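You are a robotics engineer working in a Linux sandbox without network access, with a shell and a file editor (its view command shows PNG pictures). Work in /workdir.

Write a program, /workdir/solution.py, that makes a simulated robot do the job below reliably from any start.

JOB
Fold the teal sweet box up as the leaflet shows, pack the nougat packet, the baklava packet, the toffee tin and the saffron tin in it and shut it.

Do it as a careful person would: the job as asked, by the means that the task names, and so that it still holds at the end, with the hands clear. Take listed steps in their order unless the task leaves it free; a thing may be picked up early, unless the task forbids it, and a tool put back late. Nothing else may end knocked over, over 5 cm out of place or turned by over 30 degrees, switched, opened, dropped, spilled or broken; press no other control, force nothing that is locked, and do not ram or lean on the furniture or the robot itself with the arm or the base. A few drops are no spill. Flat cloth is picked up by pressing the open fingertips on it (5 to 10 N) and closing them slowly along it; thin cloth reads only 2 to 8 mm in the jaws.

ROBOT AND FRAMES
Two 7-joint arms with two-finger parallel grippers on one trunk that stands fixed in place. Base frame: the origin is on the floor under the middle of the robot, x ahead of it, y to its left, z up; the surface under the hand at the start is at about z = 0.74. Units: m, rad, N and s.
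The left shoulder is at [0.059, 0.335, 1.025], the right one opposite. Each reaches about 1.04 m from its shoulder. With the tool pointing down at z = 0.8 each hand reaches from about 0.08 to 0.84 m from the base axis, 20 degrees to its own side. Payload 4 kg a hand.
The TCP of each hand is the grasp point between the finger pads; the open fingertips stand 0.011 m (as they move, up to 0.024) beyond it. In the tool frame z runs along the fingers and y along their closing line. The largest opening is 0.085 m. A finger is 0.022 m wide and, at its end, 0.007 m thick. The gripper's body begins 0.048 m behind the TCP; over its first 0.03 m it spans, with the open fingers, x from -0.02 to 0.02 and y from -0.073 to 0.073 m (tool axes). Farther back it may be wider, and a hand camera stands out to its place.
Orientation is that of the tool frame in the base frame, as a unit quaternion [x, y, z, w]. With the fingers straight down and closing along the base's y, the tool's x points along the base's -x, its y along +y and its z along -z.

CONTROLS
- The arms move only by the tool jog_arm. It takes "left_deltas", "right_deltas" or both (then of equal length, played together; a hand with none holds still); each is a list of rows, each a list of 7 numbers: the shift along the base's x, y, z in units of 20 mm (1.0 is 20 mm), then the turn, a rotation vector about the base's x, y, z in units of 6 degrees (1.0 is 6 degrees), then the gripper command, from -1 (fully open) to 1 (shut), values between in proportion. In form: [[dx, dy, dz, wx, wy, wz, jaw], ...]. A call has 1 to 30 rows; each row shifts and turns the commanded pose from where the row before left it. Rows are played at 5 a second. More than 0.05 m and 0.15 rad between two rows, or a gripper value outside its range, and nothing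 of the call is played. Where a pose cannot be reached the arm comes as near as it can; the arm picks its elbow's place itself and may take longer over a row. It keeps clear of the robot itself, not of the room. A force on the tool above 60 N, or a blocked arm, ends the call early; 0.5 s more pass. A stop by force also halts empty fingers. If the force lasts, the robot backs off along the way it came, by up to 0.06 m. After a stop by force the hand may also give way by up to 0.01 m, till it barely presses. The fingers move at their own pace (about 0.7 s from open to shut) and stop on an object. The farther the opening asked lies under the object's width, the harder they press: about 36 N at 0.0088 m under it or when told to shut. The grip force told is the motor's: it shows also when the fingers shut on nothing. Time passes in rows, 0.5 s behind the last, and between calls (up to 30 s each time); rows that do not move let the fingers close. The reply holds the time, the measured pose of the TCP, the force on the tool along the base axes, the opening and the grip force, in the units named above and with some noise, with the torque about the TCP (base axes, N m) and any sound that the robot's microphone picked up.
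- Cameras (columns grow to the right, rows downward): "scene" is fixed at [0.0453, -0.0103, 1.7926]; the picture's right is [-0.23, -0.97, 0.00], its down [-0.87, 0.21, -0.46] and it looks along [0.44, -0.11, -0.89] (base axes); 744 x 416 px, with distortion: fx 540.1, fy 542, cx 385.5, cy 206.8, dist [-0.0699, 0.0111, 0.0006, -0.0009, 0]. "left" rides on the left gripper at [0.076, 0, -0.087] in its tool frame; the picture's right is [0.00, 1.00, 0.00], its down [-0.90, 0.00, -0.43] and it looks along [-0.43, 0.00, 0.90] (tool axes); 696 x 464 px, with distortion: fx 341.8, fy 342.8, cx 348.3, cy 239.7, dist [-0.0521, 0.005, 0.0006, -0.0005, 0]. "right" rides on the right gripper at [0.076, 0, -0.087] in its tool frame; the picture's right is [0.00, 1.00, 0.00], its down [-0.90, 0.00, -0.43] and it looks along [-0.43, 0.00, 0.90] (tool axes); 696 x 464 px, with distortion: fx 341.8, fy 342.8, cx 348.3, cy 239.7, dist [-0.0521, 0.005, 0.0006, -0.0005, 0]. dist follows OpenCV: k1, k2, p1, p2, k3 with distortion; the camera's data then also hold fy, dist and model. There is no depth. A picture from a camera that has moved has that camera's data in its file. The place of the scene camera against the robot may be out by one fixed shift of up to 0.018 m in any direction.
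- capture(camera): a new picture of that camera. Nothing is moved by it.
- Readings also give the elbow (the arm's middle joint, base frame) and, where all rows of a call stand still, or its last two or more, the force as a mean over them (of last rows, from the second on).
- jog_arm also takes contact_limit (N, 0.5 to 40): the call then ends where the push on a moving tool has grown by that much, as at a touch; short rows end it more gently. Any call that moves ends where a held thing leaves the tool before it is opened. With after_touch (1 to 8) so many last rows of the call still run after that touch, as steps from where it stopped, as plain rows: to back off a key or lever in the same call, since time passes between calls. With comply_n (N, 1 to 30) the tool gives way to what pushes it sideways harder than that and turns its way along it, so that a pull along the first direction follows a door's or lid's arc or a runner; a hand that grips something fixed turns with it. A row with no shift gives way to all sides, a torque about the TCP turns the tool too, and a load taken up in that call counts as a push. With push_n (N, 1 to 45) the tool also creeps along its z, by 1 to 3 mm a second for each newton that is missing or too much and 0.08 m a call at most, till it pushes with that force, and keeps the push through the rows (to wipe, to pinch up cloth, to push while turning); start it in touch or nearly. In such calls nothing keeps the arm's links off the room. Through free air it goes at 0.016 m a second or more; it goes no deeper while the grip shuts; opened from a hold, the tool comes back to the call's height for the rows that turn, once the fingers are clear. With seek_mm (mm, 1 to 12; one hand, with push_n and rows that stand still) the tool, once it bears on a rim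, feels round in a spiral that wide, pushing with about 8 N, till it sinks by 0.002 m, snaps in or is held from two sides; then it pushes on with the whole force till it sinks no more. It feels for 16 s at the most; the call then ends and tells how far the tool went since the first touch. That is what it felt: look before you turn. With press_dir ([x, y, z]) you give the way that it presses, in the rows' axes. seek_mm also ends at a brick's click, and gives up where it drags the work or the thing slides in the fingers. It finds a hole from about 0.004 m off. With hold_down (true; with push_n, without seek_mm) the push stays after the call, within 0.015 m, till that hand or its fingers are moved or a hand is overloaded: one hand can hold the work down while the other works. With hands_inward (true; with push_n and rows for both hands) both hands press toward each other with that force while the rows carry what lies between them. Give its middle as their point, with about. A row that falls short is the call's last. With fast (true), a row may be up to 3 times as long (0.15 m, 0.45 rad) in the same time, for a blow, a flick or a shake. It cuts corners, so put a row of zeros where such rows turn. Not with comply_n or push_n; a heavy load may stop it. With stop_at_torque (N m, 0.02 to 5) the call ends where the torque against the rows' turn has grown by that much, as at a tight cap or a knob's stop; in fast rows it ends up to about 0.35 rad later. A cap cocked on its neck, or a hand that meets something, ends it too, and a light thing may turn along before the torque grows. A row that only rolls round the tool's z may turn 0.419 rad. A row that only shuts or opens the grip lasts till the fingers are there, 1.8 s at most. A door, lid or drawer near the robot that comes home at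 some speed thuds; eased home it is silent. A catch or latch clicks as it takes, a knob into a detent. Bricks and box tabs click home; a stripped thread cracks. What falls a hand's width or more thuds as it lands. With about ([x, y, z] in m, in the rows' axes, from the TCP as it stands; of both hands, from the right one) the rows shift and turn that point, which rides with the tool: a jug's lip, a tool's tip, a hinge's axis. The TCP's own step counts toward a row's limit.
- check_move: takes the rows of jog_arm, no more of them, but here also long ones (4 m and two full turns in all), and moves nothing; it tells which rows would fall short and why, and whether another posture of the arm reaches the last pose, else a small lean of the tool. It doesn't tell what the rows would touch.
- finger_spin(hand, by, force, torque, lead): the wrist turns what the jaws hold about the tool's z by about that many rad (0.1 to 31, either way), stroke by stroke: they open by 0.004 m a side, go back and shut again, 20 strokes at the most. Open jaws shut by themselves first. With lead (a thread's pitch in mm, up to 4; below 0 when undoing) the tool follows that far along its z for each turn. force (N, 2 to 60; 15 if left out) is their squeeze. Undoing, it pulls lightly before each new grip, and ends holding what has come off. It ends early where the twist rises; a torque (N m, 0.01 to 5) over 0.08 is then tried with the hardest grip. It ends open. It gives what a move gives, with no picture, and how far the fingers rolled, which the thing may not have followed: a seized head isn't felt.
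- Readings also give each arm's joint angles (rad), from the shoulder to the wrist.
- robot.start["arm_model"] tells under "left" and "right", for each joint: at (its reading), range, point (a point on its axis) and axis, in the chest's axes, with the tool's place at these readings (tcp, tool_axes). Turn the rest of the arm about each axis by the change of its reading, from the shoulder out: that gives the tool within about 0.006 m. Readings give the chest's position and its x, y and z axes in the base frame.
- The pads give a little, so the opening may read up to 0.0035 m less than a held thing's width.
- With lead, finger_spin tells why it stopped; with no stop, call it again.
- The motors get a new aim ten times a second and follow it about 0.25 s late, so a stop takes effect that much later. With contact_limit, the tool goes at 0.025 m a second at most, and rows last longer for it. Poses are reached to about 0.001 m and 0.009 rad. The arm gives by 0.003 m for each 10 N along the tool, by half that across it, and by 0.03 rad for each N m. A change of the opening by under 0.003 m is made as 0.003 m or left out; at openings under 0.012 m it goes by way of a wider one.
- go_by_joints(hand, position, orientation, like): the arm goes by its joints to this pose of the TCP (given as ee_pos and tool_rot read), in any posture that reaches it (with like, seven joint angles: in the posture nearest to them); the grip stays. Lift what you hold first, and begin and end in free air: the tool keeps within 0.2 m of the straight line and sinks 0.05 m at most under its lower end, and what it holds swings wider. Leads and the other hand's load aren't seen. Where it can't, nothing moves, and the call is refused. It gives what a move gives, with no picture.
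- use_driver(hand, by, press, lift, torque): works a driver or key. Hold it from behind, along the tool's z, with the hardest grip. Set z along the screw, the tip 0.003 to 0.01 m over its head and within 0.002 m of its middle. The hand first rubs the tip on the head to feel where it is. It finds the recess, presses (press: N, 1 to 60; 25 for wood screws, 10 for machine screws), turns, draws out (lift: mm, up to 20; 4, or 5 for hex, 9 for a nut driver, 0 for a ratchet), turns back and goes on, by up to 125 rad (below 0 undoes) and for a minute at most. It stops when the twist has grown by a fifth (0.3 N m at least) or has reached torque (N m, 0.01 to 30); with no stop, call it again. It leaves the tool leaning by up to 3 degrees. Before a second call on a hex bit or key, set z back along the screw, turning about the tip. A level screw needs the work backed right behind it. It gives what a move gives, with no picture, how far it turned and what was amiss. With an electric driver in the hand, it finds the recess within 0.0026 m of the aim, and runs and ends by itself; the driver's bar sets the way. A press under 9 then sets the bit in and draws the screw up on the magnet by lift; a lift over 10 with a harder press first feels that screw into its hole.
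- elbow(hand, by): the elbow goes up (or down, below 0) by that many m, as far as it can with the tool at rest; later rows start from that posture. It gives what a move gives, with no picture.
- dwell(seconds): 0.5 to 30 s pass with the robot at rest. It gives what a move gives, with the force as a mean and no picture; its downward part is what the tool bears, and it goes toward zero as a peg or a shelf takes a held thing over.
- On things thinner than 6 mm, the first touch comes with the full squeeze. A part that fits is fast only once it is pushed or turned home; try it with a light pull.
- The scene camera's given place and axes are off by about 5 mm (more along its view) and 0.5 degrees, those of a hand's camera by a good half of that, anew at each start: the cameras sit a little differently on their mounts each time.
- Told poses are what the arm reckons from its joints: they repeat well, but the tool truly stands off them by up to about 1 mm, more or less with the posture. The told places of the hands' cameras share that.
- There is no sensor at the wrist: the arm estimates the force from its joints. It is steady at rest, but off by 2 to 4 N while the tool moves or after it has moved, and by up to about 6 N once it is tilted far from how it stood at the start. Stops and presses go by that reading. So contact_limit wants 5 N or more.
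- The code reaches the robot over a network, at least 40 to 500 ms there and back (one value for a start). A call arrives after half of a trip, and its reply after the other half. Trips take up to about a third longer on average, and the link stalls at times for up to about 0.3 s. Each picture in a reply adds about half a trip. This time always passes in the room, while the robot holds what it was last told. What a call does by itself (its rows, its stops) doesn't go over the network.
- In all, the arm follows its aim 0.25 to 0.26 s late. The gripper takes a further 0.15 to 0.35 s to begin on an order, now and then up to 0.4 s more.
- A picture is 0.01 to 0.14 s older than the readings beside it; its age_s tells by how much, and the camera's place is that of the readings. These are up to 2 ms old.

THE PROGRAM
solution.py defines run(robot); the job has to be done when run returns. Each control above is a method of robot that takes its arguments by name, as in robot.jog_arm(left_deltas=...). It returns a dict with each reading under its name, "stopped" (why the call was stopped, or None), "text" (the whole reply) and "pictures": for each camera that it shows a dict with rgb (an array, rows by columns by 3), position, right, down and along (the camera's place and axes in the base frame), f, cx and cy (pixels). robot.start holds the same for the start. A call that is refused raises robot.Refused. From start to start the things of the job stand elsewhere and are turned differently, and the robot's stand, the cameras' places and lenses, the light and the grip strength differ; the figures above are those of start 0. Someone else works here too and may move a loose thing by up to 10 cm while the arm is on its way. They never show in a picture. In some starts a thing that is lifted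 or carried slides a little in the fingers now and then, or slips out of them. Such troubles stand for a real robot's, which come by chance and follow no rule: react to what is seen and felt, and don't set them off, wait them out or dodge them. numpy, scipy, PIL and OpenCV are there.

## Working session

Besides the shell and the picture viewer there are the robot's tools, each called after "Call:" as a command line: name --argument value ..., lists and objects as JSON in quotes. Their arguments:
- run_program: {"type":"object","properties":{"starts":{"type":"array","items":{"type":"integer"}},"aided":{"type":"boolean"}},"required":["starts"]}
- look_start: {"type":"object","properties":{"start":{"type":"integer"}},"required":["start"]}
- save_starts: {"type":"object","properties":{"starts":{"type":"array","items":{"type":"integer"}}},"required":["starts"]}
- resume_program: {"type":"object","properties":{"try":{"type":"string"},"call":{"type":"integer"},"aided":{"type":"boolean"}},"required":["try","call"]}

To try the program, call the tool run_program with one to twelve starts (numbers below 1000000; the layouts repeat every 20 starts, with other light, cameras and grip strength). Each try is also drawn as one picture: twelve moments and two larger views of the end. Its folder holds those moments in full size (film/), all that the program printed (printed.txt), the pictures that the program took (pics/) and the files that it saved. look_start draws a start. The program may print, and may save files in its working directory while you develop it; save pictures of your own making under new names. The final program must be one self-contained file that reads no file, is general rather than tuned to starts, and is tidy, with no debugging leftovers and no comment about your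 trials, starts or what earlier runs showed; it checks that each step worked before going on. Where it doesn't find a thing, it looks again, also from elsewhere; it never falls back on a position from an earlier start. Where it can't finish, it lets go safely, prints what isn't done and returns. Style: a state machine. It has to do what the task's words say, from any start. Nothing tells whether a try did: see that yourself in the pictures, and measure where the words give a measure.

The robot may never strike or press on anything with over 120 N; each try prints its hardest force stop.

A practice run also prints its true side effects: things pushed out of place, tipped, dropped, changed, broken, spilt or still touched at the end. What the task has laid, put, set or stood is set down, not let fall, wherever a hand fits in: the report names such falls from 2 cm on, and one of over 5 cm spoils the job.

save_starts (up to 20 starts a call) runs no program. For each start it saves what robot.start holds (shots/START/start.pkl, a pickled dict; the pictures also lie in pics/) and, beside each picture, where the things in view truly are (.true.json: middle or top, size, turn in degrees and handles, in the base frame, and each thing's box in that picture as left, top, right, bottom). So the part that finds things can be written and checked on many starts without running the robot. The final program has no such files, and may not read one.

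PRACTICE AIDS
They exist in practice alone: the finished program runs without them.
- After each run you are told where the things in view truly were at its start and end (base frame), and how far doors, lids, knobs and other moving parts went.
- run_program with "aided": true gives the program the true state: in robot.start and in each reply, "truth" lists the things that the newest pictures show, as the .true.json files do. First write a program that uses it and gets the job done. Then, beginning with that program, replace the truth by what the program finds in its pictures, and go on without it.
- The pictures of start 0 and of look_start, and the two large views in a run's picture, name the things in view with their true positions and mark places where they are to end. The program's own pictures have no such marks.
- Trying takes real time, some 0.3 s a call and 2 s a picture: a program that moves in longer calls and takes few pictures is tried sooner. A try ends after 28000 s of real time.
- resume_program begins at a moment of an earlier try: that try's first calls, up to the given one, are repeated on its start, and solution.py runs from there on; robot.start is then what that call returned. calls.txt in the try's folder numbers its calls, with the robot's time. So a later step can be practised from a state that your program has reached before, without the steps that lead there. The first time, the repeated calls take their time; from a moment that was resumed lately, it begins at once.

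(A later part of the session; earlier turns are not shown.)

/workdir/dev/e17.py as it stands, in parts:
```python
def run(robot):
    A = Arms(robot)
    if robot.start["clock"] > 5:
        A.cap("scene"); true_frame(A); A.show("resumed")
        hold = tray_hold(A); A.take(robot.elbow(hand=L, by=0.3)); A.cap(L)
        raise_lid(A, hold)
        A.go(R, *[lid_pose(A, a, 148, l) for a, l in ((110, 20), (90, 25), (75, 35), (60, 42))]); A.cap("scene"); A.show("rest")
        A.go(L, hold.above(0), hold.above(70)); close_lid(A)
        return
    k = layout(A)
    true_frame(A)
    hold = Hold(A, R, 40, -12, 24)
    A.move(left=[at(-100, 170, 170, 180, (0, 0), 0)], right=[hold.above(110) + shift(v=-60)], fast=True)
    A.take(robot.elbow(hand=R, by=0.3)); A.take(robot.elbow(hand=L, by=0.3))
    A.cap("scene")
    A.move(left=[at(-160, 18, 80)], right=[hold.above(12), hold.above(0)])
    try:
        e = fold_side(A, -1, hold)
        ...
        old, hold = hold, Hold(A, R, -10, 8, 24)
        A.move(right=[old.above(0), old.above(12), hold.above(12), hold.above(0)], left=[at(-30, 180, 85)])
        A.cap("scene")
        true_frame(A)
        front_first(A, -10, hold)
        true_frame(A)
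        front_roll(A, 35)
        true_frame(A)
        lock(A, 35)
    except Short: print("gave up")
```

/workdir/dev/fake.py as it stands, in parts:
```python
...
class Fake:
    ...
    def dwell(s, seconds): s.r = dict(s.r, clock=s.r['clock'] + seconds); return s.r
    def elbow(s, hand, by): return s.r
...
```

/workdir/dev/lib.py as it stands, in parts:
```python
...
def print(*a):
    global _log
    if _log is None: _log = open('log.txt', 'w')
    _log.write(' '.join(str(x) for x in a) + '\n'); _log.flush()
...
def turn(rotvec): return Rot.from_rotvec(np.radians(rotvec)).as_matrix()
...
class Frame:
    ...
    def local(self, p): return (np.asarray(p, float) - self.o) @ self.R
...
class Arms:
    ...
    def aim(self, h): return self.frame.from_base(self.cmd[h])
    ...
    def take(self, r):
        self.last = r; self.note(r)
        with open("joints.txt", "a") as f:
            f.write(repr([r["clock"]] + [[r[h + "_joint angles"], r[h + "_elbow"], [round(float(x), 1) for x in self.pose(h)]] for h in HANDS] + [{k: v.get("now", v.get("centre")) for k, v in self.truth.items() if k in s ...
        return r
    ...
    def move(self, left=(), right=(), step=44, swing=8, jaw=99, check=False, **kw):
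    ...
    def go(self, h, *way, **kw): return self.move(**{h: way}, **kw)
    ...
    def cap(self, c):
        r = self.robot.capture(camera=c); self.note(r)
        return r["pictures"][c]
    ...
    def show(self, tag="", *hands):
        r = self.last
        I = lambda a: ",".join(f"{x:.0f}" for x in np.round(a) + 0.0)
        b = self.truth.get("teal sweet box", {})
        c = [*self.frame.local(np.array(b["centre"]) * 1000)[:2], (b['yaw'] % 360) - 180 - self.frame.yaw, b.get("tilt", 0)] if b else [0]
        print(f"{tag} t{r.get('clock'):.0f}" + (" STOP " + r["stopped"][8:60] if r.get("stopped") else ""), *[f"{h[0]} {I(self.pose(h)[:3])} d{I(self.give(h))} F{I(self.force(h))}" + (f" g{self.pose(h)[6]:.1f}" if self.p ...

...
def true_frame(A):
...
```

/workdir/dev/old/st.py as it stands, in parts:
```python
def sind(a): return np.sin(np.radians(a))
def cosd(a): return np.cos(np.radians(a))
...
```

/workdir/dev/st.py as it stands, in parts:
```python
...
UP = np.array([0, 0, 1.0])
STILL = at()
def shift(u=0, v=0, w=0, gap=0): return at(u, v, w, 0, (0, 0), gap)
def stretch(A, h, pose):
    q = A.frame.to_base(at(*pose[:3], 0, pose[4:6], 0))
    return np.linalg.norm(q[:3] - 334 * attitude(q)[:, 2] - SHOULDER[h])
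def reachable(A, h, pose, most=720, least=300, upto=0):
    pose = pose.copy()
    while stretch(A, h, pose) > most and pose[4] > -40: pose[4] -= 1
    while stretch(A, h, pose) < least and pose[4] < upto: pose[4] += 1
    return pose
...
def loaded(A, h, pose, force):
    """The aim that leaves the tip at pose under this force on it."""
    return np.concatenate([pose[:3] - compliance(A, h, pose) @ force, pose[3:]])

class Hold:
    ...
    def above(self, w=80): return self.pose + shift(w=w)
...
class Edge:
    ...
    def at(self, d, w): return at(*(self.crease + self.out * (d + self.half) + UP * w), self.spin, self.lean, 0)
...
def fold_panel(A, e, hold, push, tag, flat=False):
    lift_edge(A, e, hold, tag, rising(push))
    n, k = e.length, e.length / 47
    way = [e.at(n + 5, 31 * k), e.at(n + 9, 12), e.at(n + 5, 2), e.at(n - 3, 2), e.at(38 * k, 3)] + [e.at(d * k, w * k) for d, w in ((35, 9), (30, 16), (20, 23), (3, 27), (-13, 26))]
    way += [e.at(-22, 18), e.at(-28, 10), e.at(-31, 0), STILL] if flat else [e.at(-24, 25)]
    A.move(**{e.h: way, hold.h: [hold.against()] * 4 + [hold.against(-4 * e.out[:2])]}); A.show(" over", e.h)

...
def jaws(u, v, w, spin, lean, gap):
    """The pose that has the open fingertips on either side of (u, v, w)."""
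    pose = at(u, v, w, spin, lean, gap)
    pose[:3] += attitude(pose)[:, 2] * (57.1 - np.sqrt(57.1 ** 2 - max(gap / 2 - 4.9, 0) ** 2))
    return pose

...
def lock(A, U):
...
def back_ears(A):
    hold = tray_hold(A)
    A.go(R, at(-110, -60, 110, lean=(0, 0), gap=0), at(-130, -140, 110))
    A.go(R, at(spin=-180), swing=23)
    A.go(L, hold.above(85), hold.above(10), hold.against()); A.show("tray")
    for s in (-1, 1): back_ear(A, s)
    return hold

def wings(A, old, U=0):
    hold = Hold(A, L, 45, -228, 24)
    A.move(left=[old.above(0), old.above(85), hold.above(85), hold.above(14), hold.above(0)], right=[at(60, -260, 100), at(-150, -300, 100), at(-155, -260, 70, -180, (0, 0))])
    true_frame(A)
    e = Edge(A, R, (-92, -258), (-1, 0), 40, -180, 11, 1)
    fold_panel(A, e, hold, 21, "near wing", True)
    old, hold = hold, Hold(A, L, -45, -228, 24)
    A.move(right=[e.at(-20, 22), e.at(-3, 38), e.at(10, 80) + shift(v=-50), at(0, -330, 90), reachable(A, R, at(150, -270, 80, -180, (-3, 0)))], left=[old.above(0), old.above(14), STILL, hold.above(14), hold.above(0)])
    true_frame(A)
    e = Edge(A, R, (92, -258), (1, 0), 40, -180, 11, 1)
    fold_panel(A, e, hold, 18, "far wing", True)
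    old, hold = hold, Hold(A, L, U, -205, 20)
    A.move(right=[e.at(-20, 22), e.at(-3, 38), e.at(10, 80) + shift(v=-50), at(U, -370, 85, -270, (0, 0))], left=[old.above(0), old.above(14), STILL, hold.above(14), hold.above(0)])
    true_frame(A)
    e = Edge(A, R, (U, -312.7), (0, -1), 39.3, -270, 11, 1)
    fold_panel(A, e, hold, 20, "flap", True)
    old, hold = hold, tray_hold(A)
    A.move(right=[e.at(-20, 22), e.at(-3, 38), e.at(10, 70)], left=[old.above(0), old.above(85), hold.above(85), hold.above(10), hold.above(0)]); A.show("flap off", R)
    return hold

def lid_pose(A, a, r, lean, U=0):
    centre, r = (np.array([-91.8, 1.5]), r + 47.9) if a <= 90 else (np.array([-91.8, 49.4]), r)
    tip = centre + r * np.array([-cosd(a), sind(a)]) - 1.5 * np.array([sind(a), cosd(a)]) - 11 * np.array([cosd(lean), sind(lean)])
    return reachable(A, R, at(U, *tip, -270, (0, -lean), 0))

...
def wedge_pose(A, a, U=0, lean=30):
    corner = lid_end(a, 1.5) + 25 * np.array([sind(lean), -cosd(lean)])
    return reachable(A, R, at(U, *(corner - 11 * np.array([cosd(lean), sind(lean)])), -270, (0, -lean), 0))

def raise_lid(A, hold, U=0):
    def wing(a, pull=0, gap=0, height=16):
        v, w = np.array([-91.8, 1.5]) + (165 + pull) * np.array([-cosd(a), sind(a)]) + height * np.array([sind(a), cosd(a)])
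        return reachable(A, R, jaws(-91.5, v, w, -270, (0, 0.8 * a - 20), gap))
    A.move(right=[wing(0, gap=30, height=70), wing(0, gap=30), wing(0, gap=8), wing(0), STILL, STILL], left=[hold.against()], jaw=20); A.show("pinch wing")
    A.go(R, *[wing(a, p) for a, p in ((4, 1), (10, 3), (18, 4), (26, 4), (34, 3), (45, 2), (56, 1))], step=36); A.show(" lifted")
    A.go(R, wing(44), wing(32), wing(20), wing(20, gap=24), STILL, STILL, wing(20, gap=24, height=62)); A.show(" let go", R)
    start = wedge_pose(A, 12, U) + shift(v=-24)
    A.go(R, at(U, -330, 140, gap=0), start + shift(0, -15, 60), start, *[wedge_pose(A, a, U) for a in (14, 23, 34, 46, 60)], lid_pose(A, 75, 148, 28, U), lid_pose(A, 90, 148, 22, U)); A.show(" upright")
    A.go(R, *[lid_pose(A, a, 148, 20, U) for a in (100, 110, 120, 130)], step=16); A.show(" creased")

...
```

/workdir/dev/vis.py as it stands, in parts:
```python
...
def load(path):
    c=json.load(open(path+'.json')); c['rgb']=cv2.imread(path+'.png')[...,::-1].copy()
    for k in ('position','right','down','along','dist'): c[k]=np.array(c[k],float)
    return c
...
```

View /workdir/tmp/a.png

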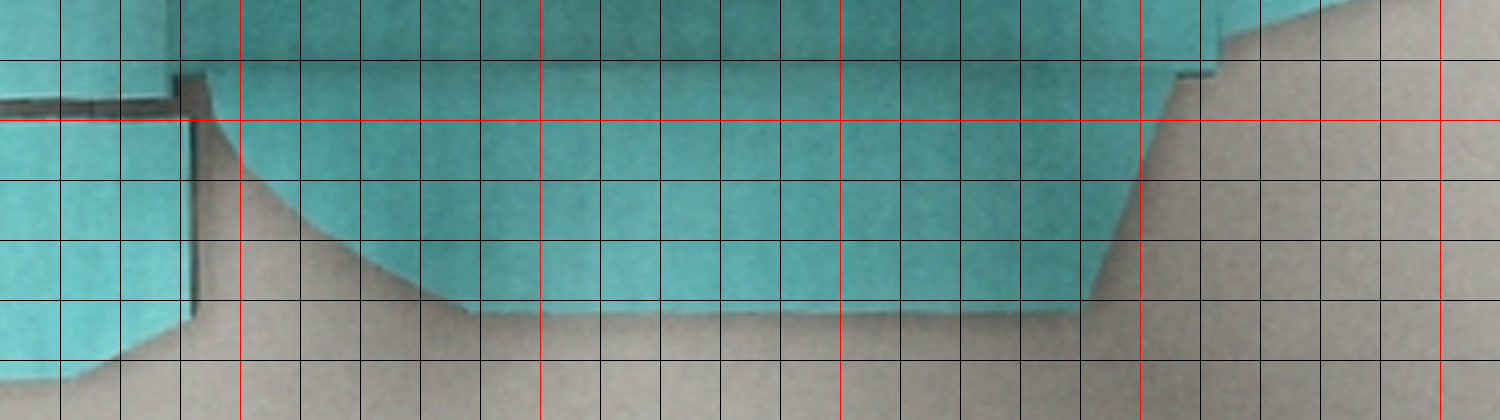

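```bash
cd /workdir/dev
python3 - <<'E'
import json,numpy as np
S={'n':(59,335,1025),'t':(59,335,1025),'b':(59,-335,1025),'s':(59,-335,1025)}
for k in range(20):
    tr={}
    for c in ('scene','left','right'):
        j=json.load(open(f'/workdir/shots/{k}/pics/000_{c}.true.json'))
        for t in (j if isinstance(j,list) else j.get('things',j.get('truth'))): tr[t['name']]=t
    out=[]
    for n in ('nougat packet','toffee tin','baklava packet','saffron tin'):
        if n not in tr: out.append('--'); continue
        t=tr[n]; p=np.array(t['centre'])*1000
        out.append(f"{n[0]} {p[0]:.0f},{p[1]:.0f} s{np.linalg.norm(p+[0,0,328]-S[n[0]]):.0f} y{t['yaw']:.0f} t{t['tilt']:.0f}")
        if k==0: print(t)
    print(k,' | '.join(out))
E
```

```text
{'name': 'nougat packet', 'centre': [0.588, 0.276, 0.754], 'size': [0.085, 0.042, 0.02], 'yaw': -2.0, 'tilt': 0, 'foot_top_z': [0.744, 0.764], 'box': [695, 202, 720, 258]}
{'name': 'toffee tin', 'centre': [0.412, 0.365, 0.749], 'size': [0.052, 0.052, 0.019], 'yaw': 15.0, 'tilt': 0, 'foot_top_z': [0.74, 0.759]}
{'name': 'baklava packet', 'centre': [0.361, -0.489, 0.753], 'size': [0.075, 0.046, 0.02], 'yaw': -121.0, 'tilt': 4, 'foot_top_z': [0.74, 0.766], 'box': [63, -11, 154, 69]}
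{'name': 'saffron tin', 'centre': [0.612, -0.437, 0.753], 'size': [0.052, 0.052, 0.019], 'yaw': -107.0, 'tilt': 0, 'foot_top_z': [0.744, 0.763], 'box': [178, 223, 222, 264]}
0 n 588,276 s535 y-2 t0 | t 412,365 s358 y15 t0 | b 361,-489 s344 y-121 t4 | s 612,-437 s565 y-107 t0
1 n 660,301 s604 y169 t5 | t 442,175 s419 y-81 t10 | b 556,-463 s516 y33 t0 | s 735,-407 s682 y77 t0
2 n 618,392 s565 y2 t7 | t 375,328 s321 y-130 t0 | b 380,-351 s326 y83 t0 | s 642,-374 s587 y72 t0
3 n 528,401 s477 y55 t3 | t 428,268 s379 y12 t0 | b 358,-403 s312 y-55 t0 | s 560,-407 s509 y102 t0
4 n 382,391 s333 y-159 t4 | t 503,393 s451 y-148 t5 | b 491,-435 s447 y58 t3 | s 401,-362 s348 y63 t0
5 n 604,545 s586 y36 t0 | t 731,431 s681 y42 t0 | b 610,-377 s555 y9 t0 | s 658,-282 s604 y-64 t0
6 n 449,523 s436 y88 t0 | t 306,348 s254 y-168 t0 | b 594,-228 s549 y-132 t0 | s 296,-258 s255 y-161 t0
7 n 564,391 s511 y-37 t4 | t 724,280 s670 y-132 t0 | b 486,-383 s433 y114 t0 | s 571,-390 s518 y-74 t0
8 n 458,372 s404 y-128 t0 | t 676,264 s624 y-12 t0 | b 681,-492 s644 y-10 t6 | s 577,-496 s545 y167 t6
9 n 433,478 s404 y-38 t0 | t 608,481 s571 y85 t0 | b 390,-247 s347 y-143 t0 | s 585,-336 s529 y-106 t0
10 n 724,293 s669 y70 t0 | t 534,409 s484 y-78 t6 | b 450,-348 s395 y-30 t0 | s 719,-307 s663 y-47 t0
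11 n 390,239 s349 y97 t8 | t 631,359 s575 y131 t7 | b 397,-344 s343 y-140 t0 | s 579,-454 s536 y153 t5
12 n 676,240 s627 y-173 t0 | t 686,327 s629 y65 t6 | b 442,-459 s407 y76 t0 | s 727,-403 s674 y-64 t0
13 n 520,397 s469 y27 t0 | t 681,430 s632 y101 t0 | b 497,-254 s449 y56 t0 | s 610,-300 s555 y15 t0
14 n 472,392 s421 y-20 t4 | t 493,280 s441 y1 t0 | b 640,-394 s587 y100 t0 | s 724,-375 s669 y-86 t0
15 n 413,364 s360 y73 t0 | t 563,536 s545 y-66 t0 | b 492,-365 s438 y-175 t6 | s 659,-321 s603 y0 t0
16 n 492,309 s438 y160 t0 | t 592,265 s540 y-175 t0 | b 457,-431 s413 y-151 t0 | s 604,-462 s562 y-41 t6
17 n 568,360 s513 y-80 t3 | t 436,307 s382 y52 t0 | b 602,-432 s555 y-140 t0 | s 394,-463 s363 y168 t6
18 n 478,475 s445 y166 t5 | t 415,368 s362 y25 t0 | b 348,-307 s296 y57 t0 | s 620,-382 s565 y81 t0
19 n 409,192 s382 y167 t0 | t 439,324 s384 y132 t7 | b 658,-493 s622 y-65 t3 | s 482,-533 s470 y-57 t0
```

```bash
cd /workdir/dev; mv e12.py e13.py e14.py e15.py e16.py t1.py old/; python3 - <<'E'
s=open('st.py').read()
s=s.replace("""way += [e.at(-22, 18), e.at(-28, 10), e.at(-31, 0), STILL] if flat else [e.at(-24, 25)]""",
"""if flat is None: way[-1:] = [e.at(-5, 25), STILL]
    else: way += [e.at(-22, 18), e.at(-28, 10), e.at(-31, 0), STILL] if flat else [e.at(-24, 25)]""")
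s=s.replace("""fold_panel(A, e, hold, 20, "flap", True)""","""fold_panel(A, e, hold, 20, "flap", None)""")
s=s.replace("""A.move(right=[e.at(-20, 22), e.at(-3, 38), e.at(10, 70)], left=[old""","""A.move(right=[e.at(15, 28), e.at(28, 40), e.at(20, 75)], left=[old""")
a=s.index("    start = wedge_pose(A, 12, U)")
s=s[:a]+'''    start = wedge_pose(A, 12, U) + shift(v=-30)
    A.go(R, at(U, -340, 150, gap=0), start + shift(0, -30, 60), STILL, start, *[wedge_pose(A, a, U) for a in (14, 23, 34, 46, 60)], lid_pose(A, 75, 148, 28, U), lid_pose(A, 90, 148, 22, U), lid_pose(A, 98, 148, 22, U), STILL); A.show(" upright")
    A.go(R, lid_pose(A, 90, 148, 22, U), lid_pose(A, 75, 148, 28, U), *[wedge_pose(A, a, U) for a in (60, 46, 34)], wedge_pose(A, 34, U) + shift(0, -50, 40)); A.show(" rest", R)

def pack(A, h, name, spot, over):
    t = A.truth[name]
    side = 1 if h == L else -1
    u, v, w = A.frame.local(np.array(t["centre"]) * 1000)
    width, height = t["size"][1] * 1000, t["size"][2] * 1000
    spin = side * 270 if "tin" in name else (t["yaw"] - A.frame.yaw - side * 230 + 90) % 180 - 90 + side * 230
    if "tin" in name and stretch(A, h, at(u, v, 0, 0, (0, 0))) < 300: spin = side * 180
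    grasp = reachable(A, h, jaws(u, v, w - height / 2 + 5, spin, (0, 0), width), upto=15)
    wide = min(width + 28, 85)
    A.go(h, at(w=max(A.aim(h)[2], 110)), grasp + shift(w=110, gap=wide - width), STILL); A.cap(h)
    A.go(h, grasp + shift(gap=wide - width), STILL, grasp + shift(gap=8), grasp - shift(gap=3), STILL, STILL); A.show("grasp " + name, h)
    print("   grip", A.last[h + "_gripper_force"])
    lean = turn([0, 0, side * 270 - spin])[:2, :2] @ grasp[4:6]
    place = jaws(*spot, 3 + 5, side * 270, lean, width) - shift(gap=3)
    A.go(h, at(w=over), at(spot[0], spot[1], over, side * 270, lean), place + shift(w=65), STILL); A.show(" carry", h)
    A.go(h, place + shift(w=12), place - shift(w=1), STILL, step=30); A.show(" down", h)
    A.go(h, at(gap=width + 8), STILL, STILL, at(w=110)); A.cap(h)
    t = A.truth[name]; print("   at", A.frame.local(np.array(t["centre"]) * 1000), t["yaw"], t["tilt"])

def pack_all(A, hold):
    A.move(left=[hold.above(0), hold.above(110), at(v=200)], right=[at(w=230)]); A.cap("scene"); true_frame(A)
    pack(A, L, "nougat packet", (35, -26), 85)
    pack(A, L, "toffee tin", (37, 46), 85)
    A.go(L, at(0, 260, 130, gap=0))
    pack(A, R, "baklava packet", (-35, -26), 235)
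    A.go(R, at(w=235), at(v=-350))
    pack(A, R, "saffron tin", (-37, 46), 235)
    A.go(R, at(w=240), at(0, -350, 240, -270, (0, -30), 0))

def on_flap(A, l, lf, s=22, lean=15):
    v, w = np.array([-91.8, 49.4]) + 173 * np.array([sind(l), cosd(l)]) + s * np.array([sind(l + lf), cosd(l + lf)]) + 1.5 * np.array([-cosd(l + lf), sind(l + lf)])
    return reachable(A, L, at(0, v + 11 * cosd(lean), w - 11 * sind(lean), 270, (0, lean), 0))

def close_lid(A, bend=104):
    stop = reachable(A, L, at(0, 105, 14, 270, (0, 28), 0))
    start = wedge_pose(A, 34) + shift(v=-14)
    A.move(left=[stop + shift(0, 35, 70), STILL, stop + shift(v=10), stop], right=[start + shift(0, -40, 60), STILL, start])
    A.go(R, *[wedge_pose(A, a) for a in (34, 46, 60)], *[lid_pose(A, a, 140, l) for a, l in ((75, 28), (90, 22), (110, 20), (130, 22), (145, 25), (158, 25))], STILL); A.show("158")
    A.go(L, stop + shift(v=14), stop + shift(0, 50, 60), at(v=150, w=130), on_flap(A, 68, 47) + shift(w=22), STILL, on_flap(A, 68, 56), STILL); A.cap(L); A.show("handed")
    brace = reachable(A, R, at(0, -93.3 - 11 * cosd(15), 43 - 11 * sind(15), -270, (0, -15), 0))
    A.go(R, lid_pose(A, 158, 125, 25) + shift(w=25), brace + shift(0, -20, 55), brace + shift(v=-10), STILL, brace, STILL); A.cap(R); A.show("braced")
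    def both(l, lf, n): return loaded(A, L, on_flap(A, l, lf), np.array([0, n, 0])), loaded(A, R, brace, np.array([0, -n, 0]))
    for step in ((70, 68, 3), (72, 82, 5), (73, 92, 6.5), (73.5, bend, 8), (76.5, bend, 8), (79.5, bend - 3, 8)):
        l, r = both(*step)
        A.move(left=[l, STILL], right=[r]); A.show(f"tuck {step}")
    A.cap(L)
    A.move(left=[on_flap(A, 80, 92), on_flap(A, 80, 92) + shift(v=14), STILL], right=[brace], step=10); A.show("released")
    top = lambda a: reachable(A, L, at(0, -91.8 + 160 * -cosd(a) + 11 * cosd(15), 50.9 + 160 * sind(a) + 11 * sind(15), 270, (0, 15), 0))
    A.go(L, at(v=115, w=112), top(170) + shift(w=25), STILL); A.show("above")
    for a in (171, 174, 177, 180):
        A.go(L, top(a) - shift(v=21), STILL); A.show(f"{a}")
    A.go(L, loaded(A, L, top(181) - shift(v=21), 6 * UP), STILL); A.show("home")
    A.move(left=[at(w=70), at(0, 150, 200)], right=[brace + shift(v=-15), at(0, -200, 200)]); A.cap("scene"); A.show("off")
    A.take(A.robot.dwell(seconds=10)); A.show("later")
'''
open('st.py','w').write(s)
s=open('e17.py').read()
a=s.index("    if robot.start"); b=s.index("    k = layout")
s=s[:a]+s[b:]
s=s.replace("""        lock(A, 35)
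""","""        lock(A, 35)
        true_frame(A)
        hold = back_ears(A)
        A.cap("scene")
        hold = wings(A, hold)
        A.cap("scene"); true_frame(A); A.take(robot.elbow(hand=L, by=0.3))
        raise_lid(A, hold)
        pack_all(A, hold)
        A.cap("scene"); true_frame(A)
        close_lid(A, (102, 108, 114)[k % 3])
""")
open('e18.py','w').write(s)
E
./mk.sh st.py e18.py; python3 fake.py 0 4 5 8 9 2
```

```text
0 ok 282.1 115
4 ok 280.1 115
5 ok 281.2 115
8 ok 280.8 115
9 ok 282.1 115
2 ok 280.8 115
```

Call:
run_program --starts '[0,4,5,7,8,9]' --aided true

```text
start 0: the program ran to its end; ended at 166 s after 73 calls; force stops 0; side effects: sweet box lid is still touched; picture: runs/031_start0/film.png
truly, at the start (base frame, m): teal sweet box middle [0.493, -0.027, 0.745], turned 178.0 degrees; nougat packet middle [0.588, 0.276, 0.754], turned -2.0 degrees; teal sweet box inside top [0.493, -0.029, 0.747], turned 178.0 degrees; baklava packet middle [0.361, -0.489, 0.753], turned -121.0 degrees; toffee tin middle [0.412, 0.365, 0.749], turned 15.0 degrees; saffron tin middle [0.612, -0.437, 0.753], turned -107.0 degrees; teal sweet box inner wall middle [0.498, 0.143, 0.745], turned to 0.0 degrees (shut 90.0, open 0.0); teal sweet box wall top middle [0.497, 0.116, 0.745], turned to -0.0 degrees (shut 90.0, open 0.0); teal sweet box front wall middle [0.496, 0.089, 0.745], turned to -0.0 degrees (shut 90.0, open 0.0); teal sweet box left front ear middle [0.617, 0.086, 0.745], turned to -0.0 degrees (shut 90.0, open 0.0); teal sweet box right front ear middle [0.376, 0.094, 0.745], turned to -0.0 degrees (shut 90.0, open 0.0); teal sweet box lid middle [0.486, -0.253, 0.745], turned to 0.0 degrees (shut 90.0,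 open 0.0); teal sweet box back wall middle [0.489, -0.143, 0.745], turned to -0.0 degrees (shut 90.0, open 0.0); teal sweet box left lid wing middle [0.596, -0.26, 0.745], turned to 0.0 degrees (shut 90.0, open 0.0); teal sweet box right lid wing middle [0.375, -0.253, 0.745], turned to 0.0 degrees (shut 90.0, open 0.0); teal sweet box lid flap middle [0.482, -0.359, 0.745], turned to 0.0 degrees (shut 90.0, open 0.0)
truly, at the end (base frame, m): teal sweet box middle [0.495, -0.027, 0.745], turned 178.0 degrees; nougat packet middle [0.588, 0.276, 0.754], turned -2.0 degrees; teal sweet box inside top [0.495, -0.028, 0.747], turned 178.0 degrees; baklava packet middle [0.361, -0.489, 0.753], turned -121.0 degrees; toffee tin middle [0.412, 0.365, 0.749], turned 15.0 degrees; saffron tin middle [0.612, -0.437, 0.753], turned -107.0 degrees; teal sweet box lid middle [0.489, -0.253, 0.745], turned to 0.0 degrees (shut 90.0, open 0.0); teal sweet box right lid wing middle [0.378, -0.253, 0.746], turned to 0.8 degrees (shut 90.0, open 0.0); teal sweet box left lid wing middle [0.6, -0.259, 0.746], turned to 0.1 degrees (shut 90.0, open 0.0); teal sweet box back wall middle [0.492, -0.142, 0.745], turned to -0.0 degrees (shut 90.0, open 0.0); teal sweet box lid flap middle [0.486, -0.359, 0.745], turned to 0.1 degrees (shut 90.0, open 0.0); teal sweet box left back ear middle [0.563, -0.117, 0.77], turned to 89.1 degrees (shut 90.0, open 0.0); grey work mat middle [0.491, -0.087, 0.742], turned -92.0 degrees; teal sweet box right back ear middle [0.423, -0.113, 0.77], turned to 89.4 degrees (shut 90.0, open 0.0); teal sweet box left side middle [0.592, -0.029, 0.77], turned to 89.3 degrees (shut 90.0, open 0.0); teal sweet box right side middle [0.399, -0.024, 0.77],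 turned to 89.3 degrees (shut 90.0, open 0.0)
truly, parts that move: teal sweet box inner wall turns from 90 (shut) to 0 (open) degrees: 0 at the start, -1.9 to 109.1 on the way, 87.7 at the end; teal sweet box wall top turns from 90 (shut) to 0 (open) degrees: -0 at the start, -0 to 117.4 on the way, 91.5 at the end; teal sweet box front wall turns from 90 (shut) to 0 (open) degrees: -0 at the start, -0 to 90.7 on the way, 89.4 at the end; teal sweet box left front ear turns from 90 (shut) to 0 (open) degrees: -0 at the start, -0 to 170.6 on the way, 89.6 at the end; teal sweet box right front ear turns from 90 (shut) to 0 (open) degrees: -0 at the start, -0 to 171.8 on the way, 89.6 at the end; teal sweet box lid turns from 90 (shut) to 0 (open) degrees: 0 at the start, -0.1 to 0 on the way, 0 at the end; teal sweet box back wall turns from 90 (shut) to 0 (open) degrees: -0 at the start, -0.5 to 0.4 on the way, -0 at the end; teal sweet box left lid wing turns from 90 (shut) to 0 (open) degrees: 0 at the start, 0 to 0.1 on the way, 0.1 at the end

start 4: the program ran to its end; ended at 335 s after 139 calls; force stops 0; side effects: none; picture: runs/031_start4/film.png
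truly, at the start (base frame, m): teal sweet box middle [0.447, 0.043, 0.745], turned 180.0 degrees; nougat packet middle [0.382, 0.391, 0.753], turned -159.0 degrees; teal sweet box inside top [0.447, 0.042, 0.747], turned 180.0 degrees; baklava packet middle [0.491, -0.435, 0.752], turned 58.0 degrees; toffee tin middle [0.503, 0.393, 0.752], turned -148.0 degrees; saffron tin middle [0.401, -0.362, 0.753], turned 63.0 degrees; teal sweet box lid middle [0.446, -0.183, 0.745], turned to 0.0 degrees (shut 90.0, open 0.0); teal sweet box left lid wing middle [0.557, -0.187, 0.745], turned to 0.0 degrees (shut 90.0, open 0.0); teal sweet box lid flap middle [0.446, -0.289, 0.745], turned to 0.0 degrees (shut 90.0, open 0.0); teal sweet box wall top middle [0.448, 0.186, 0.745], turned to -0.0 degrees (shut 90.0, open 0.0); teal sweet box inner wall middle [0.448, 0.213, 0.745], turned to 0.0 degrees (shut 90.0, open 0.0); teal sweet box front wall middle [0.448, 0.159, 0.745], turned to -0.0 degrees (shut 90.0, open 0.0); teal sweet box right front ear middle [0.327, 0.161, 0.745], turned to -0.0 degrees (shut 90.0, open 0.0); teal sweet box back wall middle [0.447, -0.073, 0.745], turned to -0.0 degrees (shut 90.0, open 0.0); teal sweet box right lid wing middle [0.335, -0.186, 0.745], turned to 0.0 degrees (shut 90.0, open 0.0); teal sweet box left back ear middle [0.567, -0.073, 0.745], turned to 0.0 degrees (shut 90.0, open 0.0)
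truly, at the end (base frame, m): teal sweet box middle [0.452, 0.049, 0.745], turned 178.0 degrees; teal sweet box inside top [0.452, 0.047, 0.747], turned 178.0 degrees; toffee tin middle [0.495, 0.093, 0.756], turned -149.0 degrees; saffron tin middle [0.417, 0.097, 0.756], turned 62.0 degrees; teal sweet box wall top middle [0.456, 0.138, 0.794], turned to 90.0 degrees (shut 90.0, open 0.0); teal sweet box front wall middle [0.456, 0.141, 0.77], turned to 89.4 degrees (shut 90.0, open 0.0); teal sweet box inner wall middle [0.456, 0.134, 0.77], turned to 89.1 degrees (shut 90.0, open 0.0); teal sweet box lid flap middle [0.456, 0.13, 0.768], turned to 86.1 degrees (shut 90.0, open 0.0); teal sweet box back wall middle [0.449, -0.043, 0.77], turned to 88.1 degrees (shut 90.0, open 0.0); teal sweet box lid middle [0.452, 0.043, 0.791], turned to 93.7 degrees (shut 90.0, open 0.0); grey work mat middle [0.447, -0.016, 0.742], turned -90.0 degrees; teal sweet box left lid wing middle [0.544, 0.041, 0.772], turned to 90.0 degrees (shut 90.0, open 0.0); teal sweet box left side middle [0.549, 0.045, 0.77], turned to 89.5 degrees (shut 90.0, open 0.0); teal sweet box right lid wing middle [0.36, 0.049, 0.772], turned to 89.8 degrees (shut 90.0, open 0.0); teal sweet box right side middle [0.356, 0.053, 0.77], turned to 89.5 degrees (shut 90.0, open 0.0); box leaflet middle [0.744, -0.041, 0.873], turned -93.0 degrees
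truly, parts that move: teal sweet box lid turns from 90 (shut) to 0 (open) degrees: 0 at the start, -1 to 93.7 on the way, 93.7 at the end; teal sweet box left lid wing turns from 90 (shut) to 0 (open) degrees: 0 at the start, 0 to 172 on the way, 90 at the end; teal sweet box lid flap turns from 90 (shut) to 0 (open) degrees: 0 at the start, 0 to 113.4 on the way, 86.1 at the end; teal sweet box wall top turns from 90 (shut) to 0 (open) degrees: -0 at the start, -0 to 91.3 on the way, 90 at the end; teal sweet box inner wall turns from 90 (shut) to 0 (open) degrees: 0 at the start, 0 to 121.5 on the way, 89.1 at the end; teal sweet box front wall turns from 90 (shut) to 0 (open) degrees: -0 at the start, -0 to 92.5 on the way, 89.4 at the end; teal sweet box right front ear turns from 90 (shut) to 0 (open) degrees: -0 at the start, -0 to 171.2 on the way, 89.6 at the end; teal sweet box back wall turns from 90 (shut) to 0 (open) degrees: -0 at the start, -0 to 90.5 on the way, 88.1 at the end

start 5: the program ran to its end; ended at 120 s after 52 calls; force stops 0; side effects: sweet box front is still touched; sweet box inner is still touched; picture: runs/031_start5/film.png
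truly, at the start (base frame, m): teal sweet box middle [0.649, 0.129, 0.745], turned 177.0 degrees; nougat packet middle [0.604, 0.545, 0.75], turned 36.0 degrees; teal sweet box inside top [0.649, 0.128, 0.747], turned 177.0 degrees; baklava packet middle [0.61, -0.377, 0.75], turned 9.0 degrees; toffee tin middle [0.731, 0.431, 0.753], turned 42.0 degrees; saffron tin middle [0.658, -0.282, 0.753], turned -64.0 degrees; teal sweet box right front ear middle [0.534, 0.252, 0.745], turned to -0.0 degrees (shut 90.0, open 0.0); teal sweet box right side middle [0.528, 0.135, 0.745], turned to 0.0 degrees (shut 90.0, open 0.0); teal sweet box front wall middle [0.654, 0.245, 0.745], turned to -0.0 degrees (shut 90.0, open 0.0); teal sweet box wall top middle [0.655, 0.272, 0.745], turned to -0.0 degrees (shut 90.0, open 0.0); teal sweet box inner wall middle [0.656, 0.299, 0.745], turned to 0.0 degrees (shut 90.0, open 0.0); teal sweet box right lid wing middle [0.528, -0.095, 0.745], turned to 0.0 degrees (shut 90.0, open 0.0); teal sweet box right back ear middle [0.523, 0.019, 0.745], turned to 0.0 degrees (shut 90.0, open 0.0); grey work mat middle [0.646, 0.07, 0.742], turned -93.0 degrees; teal sweet box lid flap middle [0.634, -0.203, 0.745], turned to 0.0 degrees (shut 90.0, open 0.0); teal sweet box lid middle [0.639, -0.097, 0.745], turned to 0.0 degrees (shut 90.0, open 0.0)
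truly, at the end (base frame, m): teal sweet box middle [0.649, 0.129, 0.746], turned 177.0 degrees; nougat packet middle [0.604, 0.545, 0.75], turned 36.0 degrees; teal sweet box inside top [0.649, 0.127, 0.747], turned 177.0 degrees; baklava packet middle [0.61, -0.377, 0.75], turned 9.0 degrees; saffron tin middle [0.658, -0.282, 0.753], turned -64.0 degrees; teal sweet box left front ear middle [0.721, 0.214, 0.77], turned to 89.6 degrees (shut 90.0, open 0.0); teal sweet box wall top middle [0.654, 0.217, 0.794], turned to 79.9 degrees (shut 90.0, open 0.0); teal sweet box inner wall middle [0.654, 0.214, 0.771], turned to 100.6 degrees (shut 90.0, open 0.0); teal sweet box front wall middle [0.654, 0.221, 0.77], turned to 89.6 degrees (shut 90.0, open 0.0); teal sweet box right front ear middle [0.586, 0.221, 0.77], turned to 89.6 degrees (shut 90.0, open 0.0); teal sweet box left side middle [0.746, 0.124, 0.77], turned to 88.7 degrees (shut 90.0, open 0.0); teal sweet box right side middle [0.552, 0.134, 0.77], turned to 88.7 degrees (shut 90.0, open 0.0); grey work mat middle [0.646, 0.07, 0.742], turned -93.0 degrees; teal sweet box right back ear middle [0.547, 0.019, 0.769], turned to 0.0 degrees (shut 90.0, open 0.0); teal sweet box back wall middle [0.644, 0.013, 0.746], turned to -0.0 degrees (shut 90.0, open 0.0); teal sweet box left back ear middle [0.741, 0.009, 0.769], turned to 0.0 degrees (shut 90.0, open 0.0)
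truly, parts that move: teal sweet box right front ear turns from 90 (shut) to 0 (open) degrees: -0 at the start, -0 to 172 on the way, 89.6 at the end; teal sweet box right side turns from 90 (shut) to 0 (open) degrees: 0 at the start, 0 to 133.3 on the way, 88.7 at the end; teal sweet box front wall turns from 90 (shut) to 0 (open) degrees: -0 at the start, -0 to 90.6 on the way, 89.6 at the end; teal sweet box wall top turns from 90 (shut) to 0 (open) degrees: -0 at the start, -0 to 113.3 on the way, 79.9 at the end; teal sweet box inner wall turns from 90 (shut) to 0 (open) degrees: 0 at the start, -3.5 to 109.6 on the way, 100.6 at the end; teal sweet box right lid wing turns from 90 (shut) to 0 (open) degrees: 0 at the start, 0 to 0 on the way, 0 at the end; teal sweet box right back ear turns from 90 (shut) to 0 (open) degrees: 0 at the start, 0 to 0 on the way, 0 at the end; teal sweet box lid flap turns from 90 (shut) to 0 (open) degrees: 0 at the start, 0 to 0 on the way, 0 at the end

start 7: the program ran to its end; ended at 180 s after 79 calls; force stops 0; side effects: sweet box lid is still touched; picture: runs/031_start7/film.png
truly, at the start (base frame, m): teal sweet box middle [0.656, 0.044, 0.745], turned 179.0 degrees; nougat packet middle [0.564, 0.391, 0.753], turned -37.0 degrees; teal sweet box inside top [0.656, 0.042, 0.747], turned 179.0 degrees; baklava packet middle [0.486, -0.383, 0.754], turned 114.0 degrees; toffee tin middle [0.724, 0.28, 0.753], turned -132.0 degrees; saffron tin middle [0.571, -0.39, 0.753], turned -74.0 degrees; teal sweet box right lid wing middle [0.543, -0.184, 0.745], turned to 0.0 degrees (shut 90.0, open 0.0); teal sweet box right back ear middle [0.535, -0.07, 0.745], turned to 0.0 degrees (shut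 90.0, open 0.0); teal sweet box inner wall middle [0.658, 0.214, 0.745], turned to 0.0 degrees (shut 90.0, open 0.0); teal sweet box lid middle [0.654, -0.182, 0.745], turned to 0.0 degrees (shut 90.0, open 0.0); teal sweet box right front ear middle [0.537, 0.163, 0.745], turned to -0.0 degrees (shut 90.0, open 0.0); teal sweet box wall top middle [0.658, 0.187, 0.745], turned to -0.0 degrees (shut 90.0, open 0.0); teal sweet box front wall middle [0.658, 0.16, 0.745], turned to -0.0 degrees (shut 90.0, open 0.0); teal sweet box back wall middle [0.655, -0.072, 0.745], turned to -0.0 degrees (shut 90.0, open 0.0); teal sweet box lid flap middle [0.653, -0.288, 0.745], turned to 0.0 degrees (shut 90.0, open 0.0); grey work mat middle [0.656, -0.016, 0.742], turned -91.0 degrees
truly, at the end (base frame, m): teal sweet box middle [0.657, 0.043, 0.745], turned -180.0 degrees; nougat packet middle [0.564, 0.391, 0.753], turned -37.0 degrees; teal sweet box inside top [0.657, 0.042, 0.747], turned -180.0 degrees; baklava packet middle [0.486, -0.383, 0.754], turned 114.0 degrees; toffee tin middle [0.724, 0.28, 0.753], turned -132.0 degrees; saffron tin middle [0.571, -0.39, 0.753], turned -74.0 degrees; teal sweet box lid middle [0.658, -0.183, 0.745], turned to 0.0 degrees (shut 90.0, open 0.0); teal sweet box right lid wing middle [0.547, -0.187, 0.745], turned to 0.0 degrees (shut 90.0, open 0.0); teal sweet box left lid wing middle [0.769, -0.186, 0.745], turned to 0.1 degrees (shut 90.0, open 0.0); teal sweet box back wall middle [0.657, -0.073, 0.745], turned to -0.0 degrees (shut 90.0, open 0.0); teal sweet box lid flap middle [0.658, -0.289, 0.745], turned to 0.0 degrees (shut 90.0, open 0.0); teal sweet box left back ear middle [0.727, -0.045, 0.77], turned to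 88.8 degrees (shut 90.0, open 0.0); grey work mat middle [0.656, -0.016, 0.742], turned -91.0 degrees; teal sweet box right back ear middle [0.588, -0.046, 0.77], turned to 89.1 degrees (shut 90.0, open 0.0); teal sweet box left side middle [0.754, 0.044, 0.77], turned to 89.1 degrees (shut 90.0, open 0.0); teal sweet box right side middle [0.56, 0.043, 0.77], turned to 89.1 degrees (shut 90.0, open 0.0)
truly, parts that move: teal sweet box right lid wing turns from 90 (shut) to 0 (open) degrees: 0 at the start, 0 to 0 on the way, 0 at the end; teal sweet box right back ear turns from 90 (shut) to 0 (open) degrees: 0 at the start, 0 to 172 on the way, 89.1 at the end; teal sweet box inner wall turns from 90 (shut) to 0 (open) degrees: 0 at the start, 0 to 110.9 on the way, 89.4 at the end; teal sweet box lid turns from 90 (shut) to 0 (open) degrees: 0 at the start, 0 to 0.1 on the way, 0 at the end; teal sweet box right front ear turns from 90 (shut) to 0 (open) degrees: -0 at the start, -0 to 170.2 on the way, 89.6 at the end; teal sweet box wall top turns from 90 (shut) to 0 (open) degrees: -0 at the start, -0 to 104.2 on the way, 89.7 at the end; teal sweet box front wall turns from 90 (shut) to 0 (open) degrees: -0 at the start, -0 to 90.6 on the way, 89.4 at the end; teal sweet box back wall turns from 90 (shut) to 0 (open) degrees: -0 at the start, -0.2 to 0.2 on the way, -0 at the end

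start 8: the program ran to its end; ended at 317 s after 140 calls; force stops 0; side effects: none; picture: runs/031_start8/film.png
truly, at the start (base frame, m): teal sweet box middle [0.565, -0.034, 0.745], turned -180.0 degrees; nougat packet middle [0.458, 0.372, 0.75], turned -128.0 degrees; teal sweet box inside top [0.565, -0.035, 0.747], turned -180.0 degrees; baklava packet middle [0.681, -0.492, 0.753], turned -10.0 degrees; toffee tin middle [0.676, 0.264, 0.753], turned -12.0 degrees; saffron tin middle [0.577, -0.496, 0.752], turned 167.0 degrees; teal sweet box lid middle [0.566, -0.26, 0.745], turned to 0.0 degrees (shut 90.0, open 0.0); teal sweet box right lid wing middle [0.455, -0.264, 0.745], turned to 0.0 degrees (shut 90.0, open 0.0); teal sweet box lid flap middle [0.566, -0.366, 0.745], turned to 0.0 degrees (shut 90.0, open 0.0); teal sweet box back wall middle [0.565, -0.15, 0.745], turned to -0.0 degrees (shut 90.0, open 0.0); teal sweet box right back ear middle [0.445, -0.149, 0.745], turned to 0.0 degrees (shut 90.0, open 0.0); teal sweet box left lid wing middle [0.676, -0.263, 0.745], turned to 0.0 degrees (shut 90.0, open 0.0); teal sweet box right front ear middle [0.444, 0.083, 0.745], turned to -0.0 degrees (shut 90.0, open 0.0); grey work mat middle [0.565, -0.093, 0.742], turned -90.0 degrees; teal sweet box inner wall middle [0.564, 0.136, 0.745], turned to 0.0 degrees (shut 90.0, open 0.0); teal sweet box wall top middle [0.564, 0.109, 0.745], turned to -0.0 degrees (shut 90.0, open 0.0)
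truly, at the end (base frame, m): teal sweet box middle [0.568, -0.026, 0.745], turned 179.0 degrees; teal sweet box inside top [0.568, -0.028, 0.747], turned 179.0 degrees; toffee tin middle [0.604, 0.019, 0.756], turned -12.0 degrees; saffron tin middle [0.532, 0.021, 0.756], turned 168.0 degrees; teal sweet box wall top middle [0.569, 0.062, 0.794], turned to 89.7 degrees (shut 90.0, open 0.0); teal sweet box front wall middle [0.569, 0.066, 0.77], turned to 89.4 degrees (shut 90.0, open 0.0); teal sweet box inner wall middle [0.569, 0.058, 0.77], turned to 89.5 degrees (shut 90.0, open 0.0); teal sweet box lid flap middle [0.569, 0.055, 0.769], turned to 88.1 degrees (shut 90.0, open 0.0); teal sweet box back wall middle [0.567, -0.118, 0.77], turned to 89.6 degrees (shut 90.0, open 0.0); teal sweet box lid middle [0.568, -0.032, 0.791], turned to 92.0 degrees (shut 90.0, open 0.0); grey work mat middle [0.565, -0.093, 0.742], turned -90.0 degrees; teal sweet box right lid wing middle [0.476, -0.028, 0.772], turned to 89.6 degrees (shut 90.0, open 0.0); teal sweet box left lid wing middle [0.661, -0.03, 0.772], turned to 88.4 degrees (shut 90.0, open 0.0); teal sweet box right side middle [0.471, -0.025, 0.77], turned to 89.3 degrees (shut 90.0, open 0.0); teal sweet box left side middle [0.665, -0.028, 0.77], turned to 89.3 degrees (shut 90.0, open 0.0); box leaflet middle [0.863, -0.064, 0.873], turned -93.0 degrees
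truly, parts that move: teal sweet box lid turns from 90 (shut) to 0 (open) degrees: 0 at the start, -1.1 to 92 on the way, 92 at the end; teal sweet box right lid wing turns from 90 (shut) to 0 (open) degrees: 0 at the start, 0 to 172 on the way, 89.6 at the end; teal sweet box lid flap turns from 90 (shut) to 0 (open) degrees: 0 at the start, 0 to 115.8 on the way, 88.1 at the end; teal sweet box back wall turns from 90 (shut) to 0 (open) degrees: -0 at the start, -0.1 to 90.5 on the way, 89.6 at the end; teal sweet box right back ear turns from 90 (shut) to 0 (open) degrees: 0 at the start, 0 to 172 on the way, 89.6 at the end; teal sweet box left lid wing turns from 90 (shut) to 0 (open) degrees: 0 at the start, 0 to 172 on the way, 88.4 at the end; teal sweet box right front ear turns from 90 (shut) to 0 (open) degrees: -0 at the start, -0 to 171.3 on the way, 89.6 at the end; teal sweet box inner wall turns from 90 (shut) to 0 (open) degrees: 0 at the start, 0 to 109.7 on the way, 89.5 at the end

start 9: the program ran to its end; ended at 329 s after 120 calls; force stops 0; side effects: gift saffron is still touched; picture: runs/031_start9/film.png
truly, at the start (base frame, m): teal sweet box middle [0.493, 0.194, 0.745], turned -177.0 degrees; nougat packet middle [0.433, 0.478, 0.754], turned -38.0 degrees; teal sweet box inside top [0.494, 0.192, 0.747], turned -177.0 degrees; baklava packet middle [0.39, -0.247, 0.754], turned -143.0 degrees; toffee tin middle [0.608, 0.481, 0.753], turned 85.0 degrees; saffron tin middle [0.585, -0.336, 0.749], turned -106.0 degrees; teal sweet box right lid wing middle [0.394, -0.041, 0.745], turned to 0.0 degrees (shut 90.0, open 0.0); teal sweet box right back ear middle [0.379, 0.073, 0.745], turned to 0.0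 degrees (shut 90.0, open 0.0); teal sweet box lid middle [0.504, -0.032, 0.745], turned to 0.0 degrees (shut 90.0, open 0.0); teal sweet box inner wall middle [0.485, 0.363, 0.745], turned to 0.0 degrees (shut 90.0, open 0.0); teal sweet box wall top middle [0.487, 0.337, 0.745], turned to -0.0 degrees (shut 90.0, open 0.0); teal sweet box back wall middle [0.499, 0.078, 0.745], turned to -0.0 degrees (shut 90.0, open 0.0); teal sweet box front wall middle [0.488, 0.309, 0.745], turned to -0.0 degrees (shut 90.0, open 0.0); teal sweet box lid flap middle [0.509, -0.138, 0.745], turned to 0.0 degrees (shut 90.0, open 0.0); teal sweet box right front ear middle [0.367, 0.305, 0.745], turned to -0.0 degrees (shut 90.0, open 0.0); grey work mat middle [0.496, 0.134, 0.742], turned -87.0 degrees
truly, at the end (base frame, m): teal sweet box middle [0.509, 0.2, 0.745], turned 179.0 degrees; nougat packet middle [0.545, 0.175, 0.757], turned 89.0 degrees; teal sweet box inside top [0.509, 0.199, 0.747], turned 179.0 degrees; baklava packet middle [0.475, 0.173, 0.757], turned 89.0 degrees; toffee tin middle [0.549, 0.245, 0.756], turned 84.0 degrees; saffron tin middle [0.482, 0.199, 0.987], turned -105.0 degrees; teal sweet box wall top middle [0.51, 0.289, 0.794], turned to 90.5 degrees (shut 90.0, open 0.0); teal sweet box front wall middle [0.51, 0.292, 0.77], turned to 89.4 degrees (shut 90.0, open 0.0); teal sweet box inner wall middle [0.51, 0.285, 0.77], turned to 88.7 degrees (shut 90.0, open 0.0); teal sweet box right front ear middle [0.443, 0.29, 0.77], turned to 89.6 degrees (shut 90.0, open 0.0); teal sweet box right side middle [0.412, 0.202, 0.77], turned to 89.2 degrees (shut 90.0, open 0.0); teal sweet box right back ear middle [0.438, 0.113, 0.77], turned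 to 90.4 degrees (shut 90.0, open 0.0); teal sweet box left side middle [0.606, 0.199, 0.77], turned to 89.2 degrees (shut 90.0, open 0.0); teal sweet box left back ear middle [0.577, 0.111, 0.77], turned to 90.4 degrees (shut 90.0, open 0.0); grey work mat middle [0.497, 0.134, 0.742], turned -87.0 degrees; teal sweet box back wall middle [0.507, 0.088, 0.758], turned to 30.9 degrees (shut 90.0, open 0.0)
truly, parts that move: teal sweet box right lid wing turns from 90 (shut) to 0 (open) degrees: 0 at the start, 0 to 172 on the way, 90.1 at the end; teal sweet box right back ear turns from 90 (shut) to 0 (open) degrees: 0 at the start, 0 to 172 on the way, 90.4 at the end; teal sweet box lid turns from 90 (shut) to 0 (open) degrees: 0 at the start, -3.7 to 10.1 on the way, -0.3 at the end; teal sweet box inner wall turns from 90 (shut) to 0 (open) degrees: 0 at the start, 0 to 123.4 on the way, 88.7 at the end; teal sweet box wall top turns from 90 (shut) to 0 (open) degrees: -0 at the start, -0 to 91.7 on the way, 90.5 at the end; teal sweet box back wall turns from 90 (shut) to 0 (open) degrees: -0 at the start, -0 to 30.9 on the way, 30.9 at the end; teal sweet box front wall turns from 90 (shut) to 0 (open) degrees: -0 at the start, -0 to 92.3 on the way, 89.4 at the end; teal sweet box lid flap turns from 90 (shut) to 0 (open) degrees: 0 at the start, 0 to 95.3 on the way, 47.1 at the end
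```

```bash
cd /workdir/dev; for d in ../runs/031_*; do echo "== $d $(wc -l < $d/log.txt)"; tail -2 $d/log.txt | cut -c1-200; done
```

```text
== ../runs/031_start0 42
near wing z0 0.0 give 0.2 t165 l 46,-228,8 d11,-7,26 F6,-2,28 r -129,-257,24 d0,1,0 F0,0,-3  
gave up
== ../runs/031_start4 88
off t324 l 3,152,200 d3,2,0 F0,-1,1 r -1,-200,202 d-1,0,2 F-1,-1,-1  
later t335 l 3,151,200 d3,1,0 F0,-1,1 r -1,-200,201 d-1,0,1 F-1,-2,-1  
== ../runs/031_start5 36
[0.232, 1.265, 0.311, 0.515, -0.307, 1.538, -0.03] [0.981, 1.093, 0.695, 0.909, -0.812, 1.047, -1.986]
gave up
== ../runs/031_start7 44
near wing z0 0.1 give -0.7 t179 l 43,-227,6 d10,-4,25 F4,0,23 r -129,-257,24 d1,1,1 F0,2,-2  
gave up
== ../runs/031_start8 90
off t306 l -2,150,200 d-2,0,0 F0,-1,1 r 0,-198,200 d0,2,0 F-2,2,1  
later t317 l -2,150,200 d-2,0,0 F0,0,0 r 0,-198,200 d0,2,0 F-2,2,1  
== ../runs/031_start9 74
[-0.239, 0.531, 0.063, 1.641, -0.04, 0.967, -1.236] [0.895, 1.159, 0.061, 0.017, -0.063, 1.962, -2.48]
gave up
```

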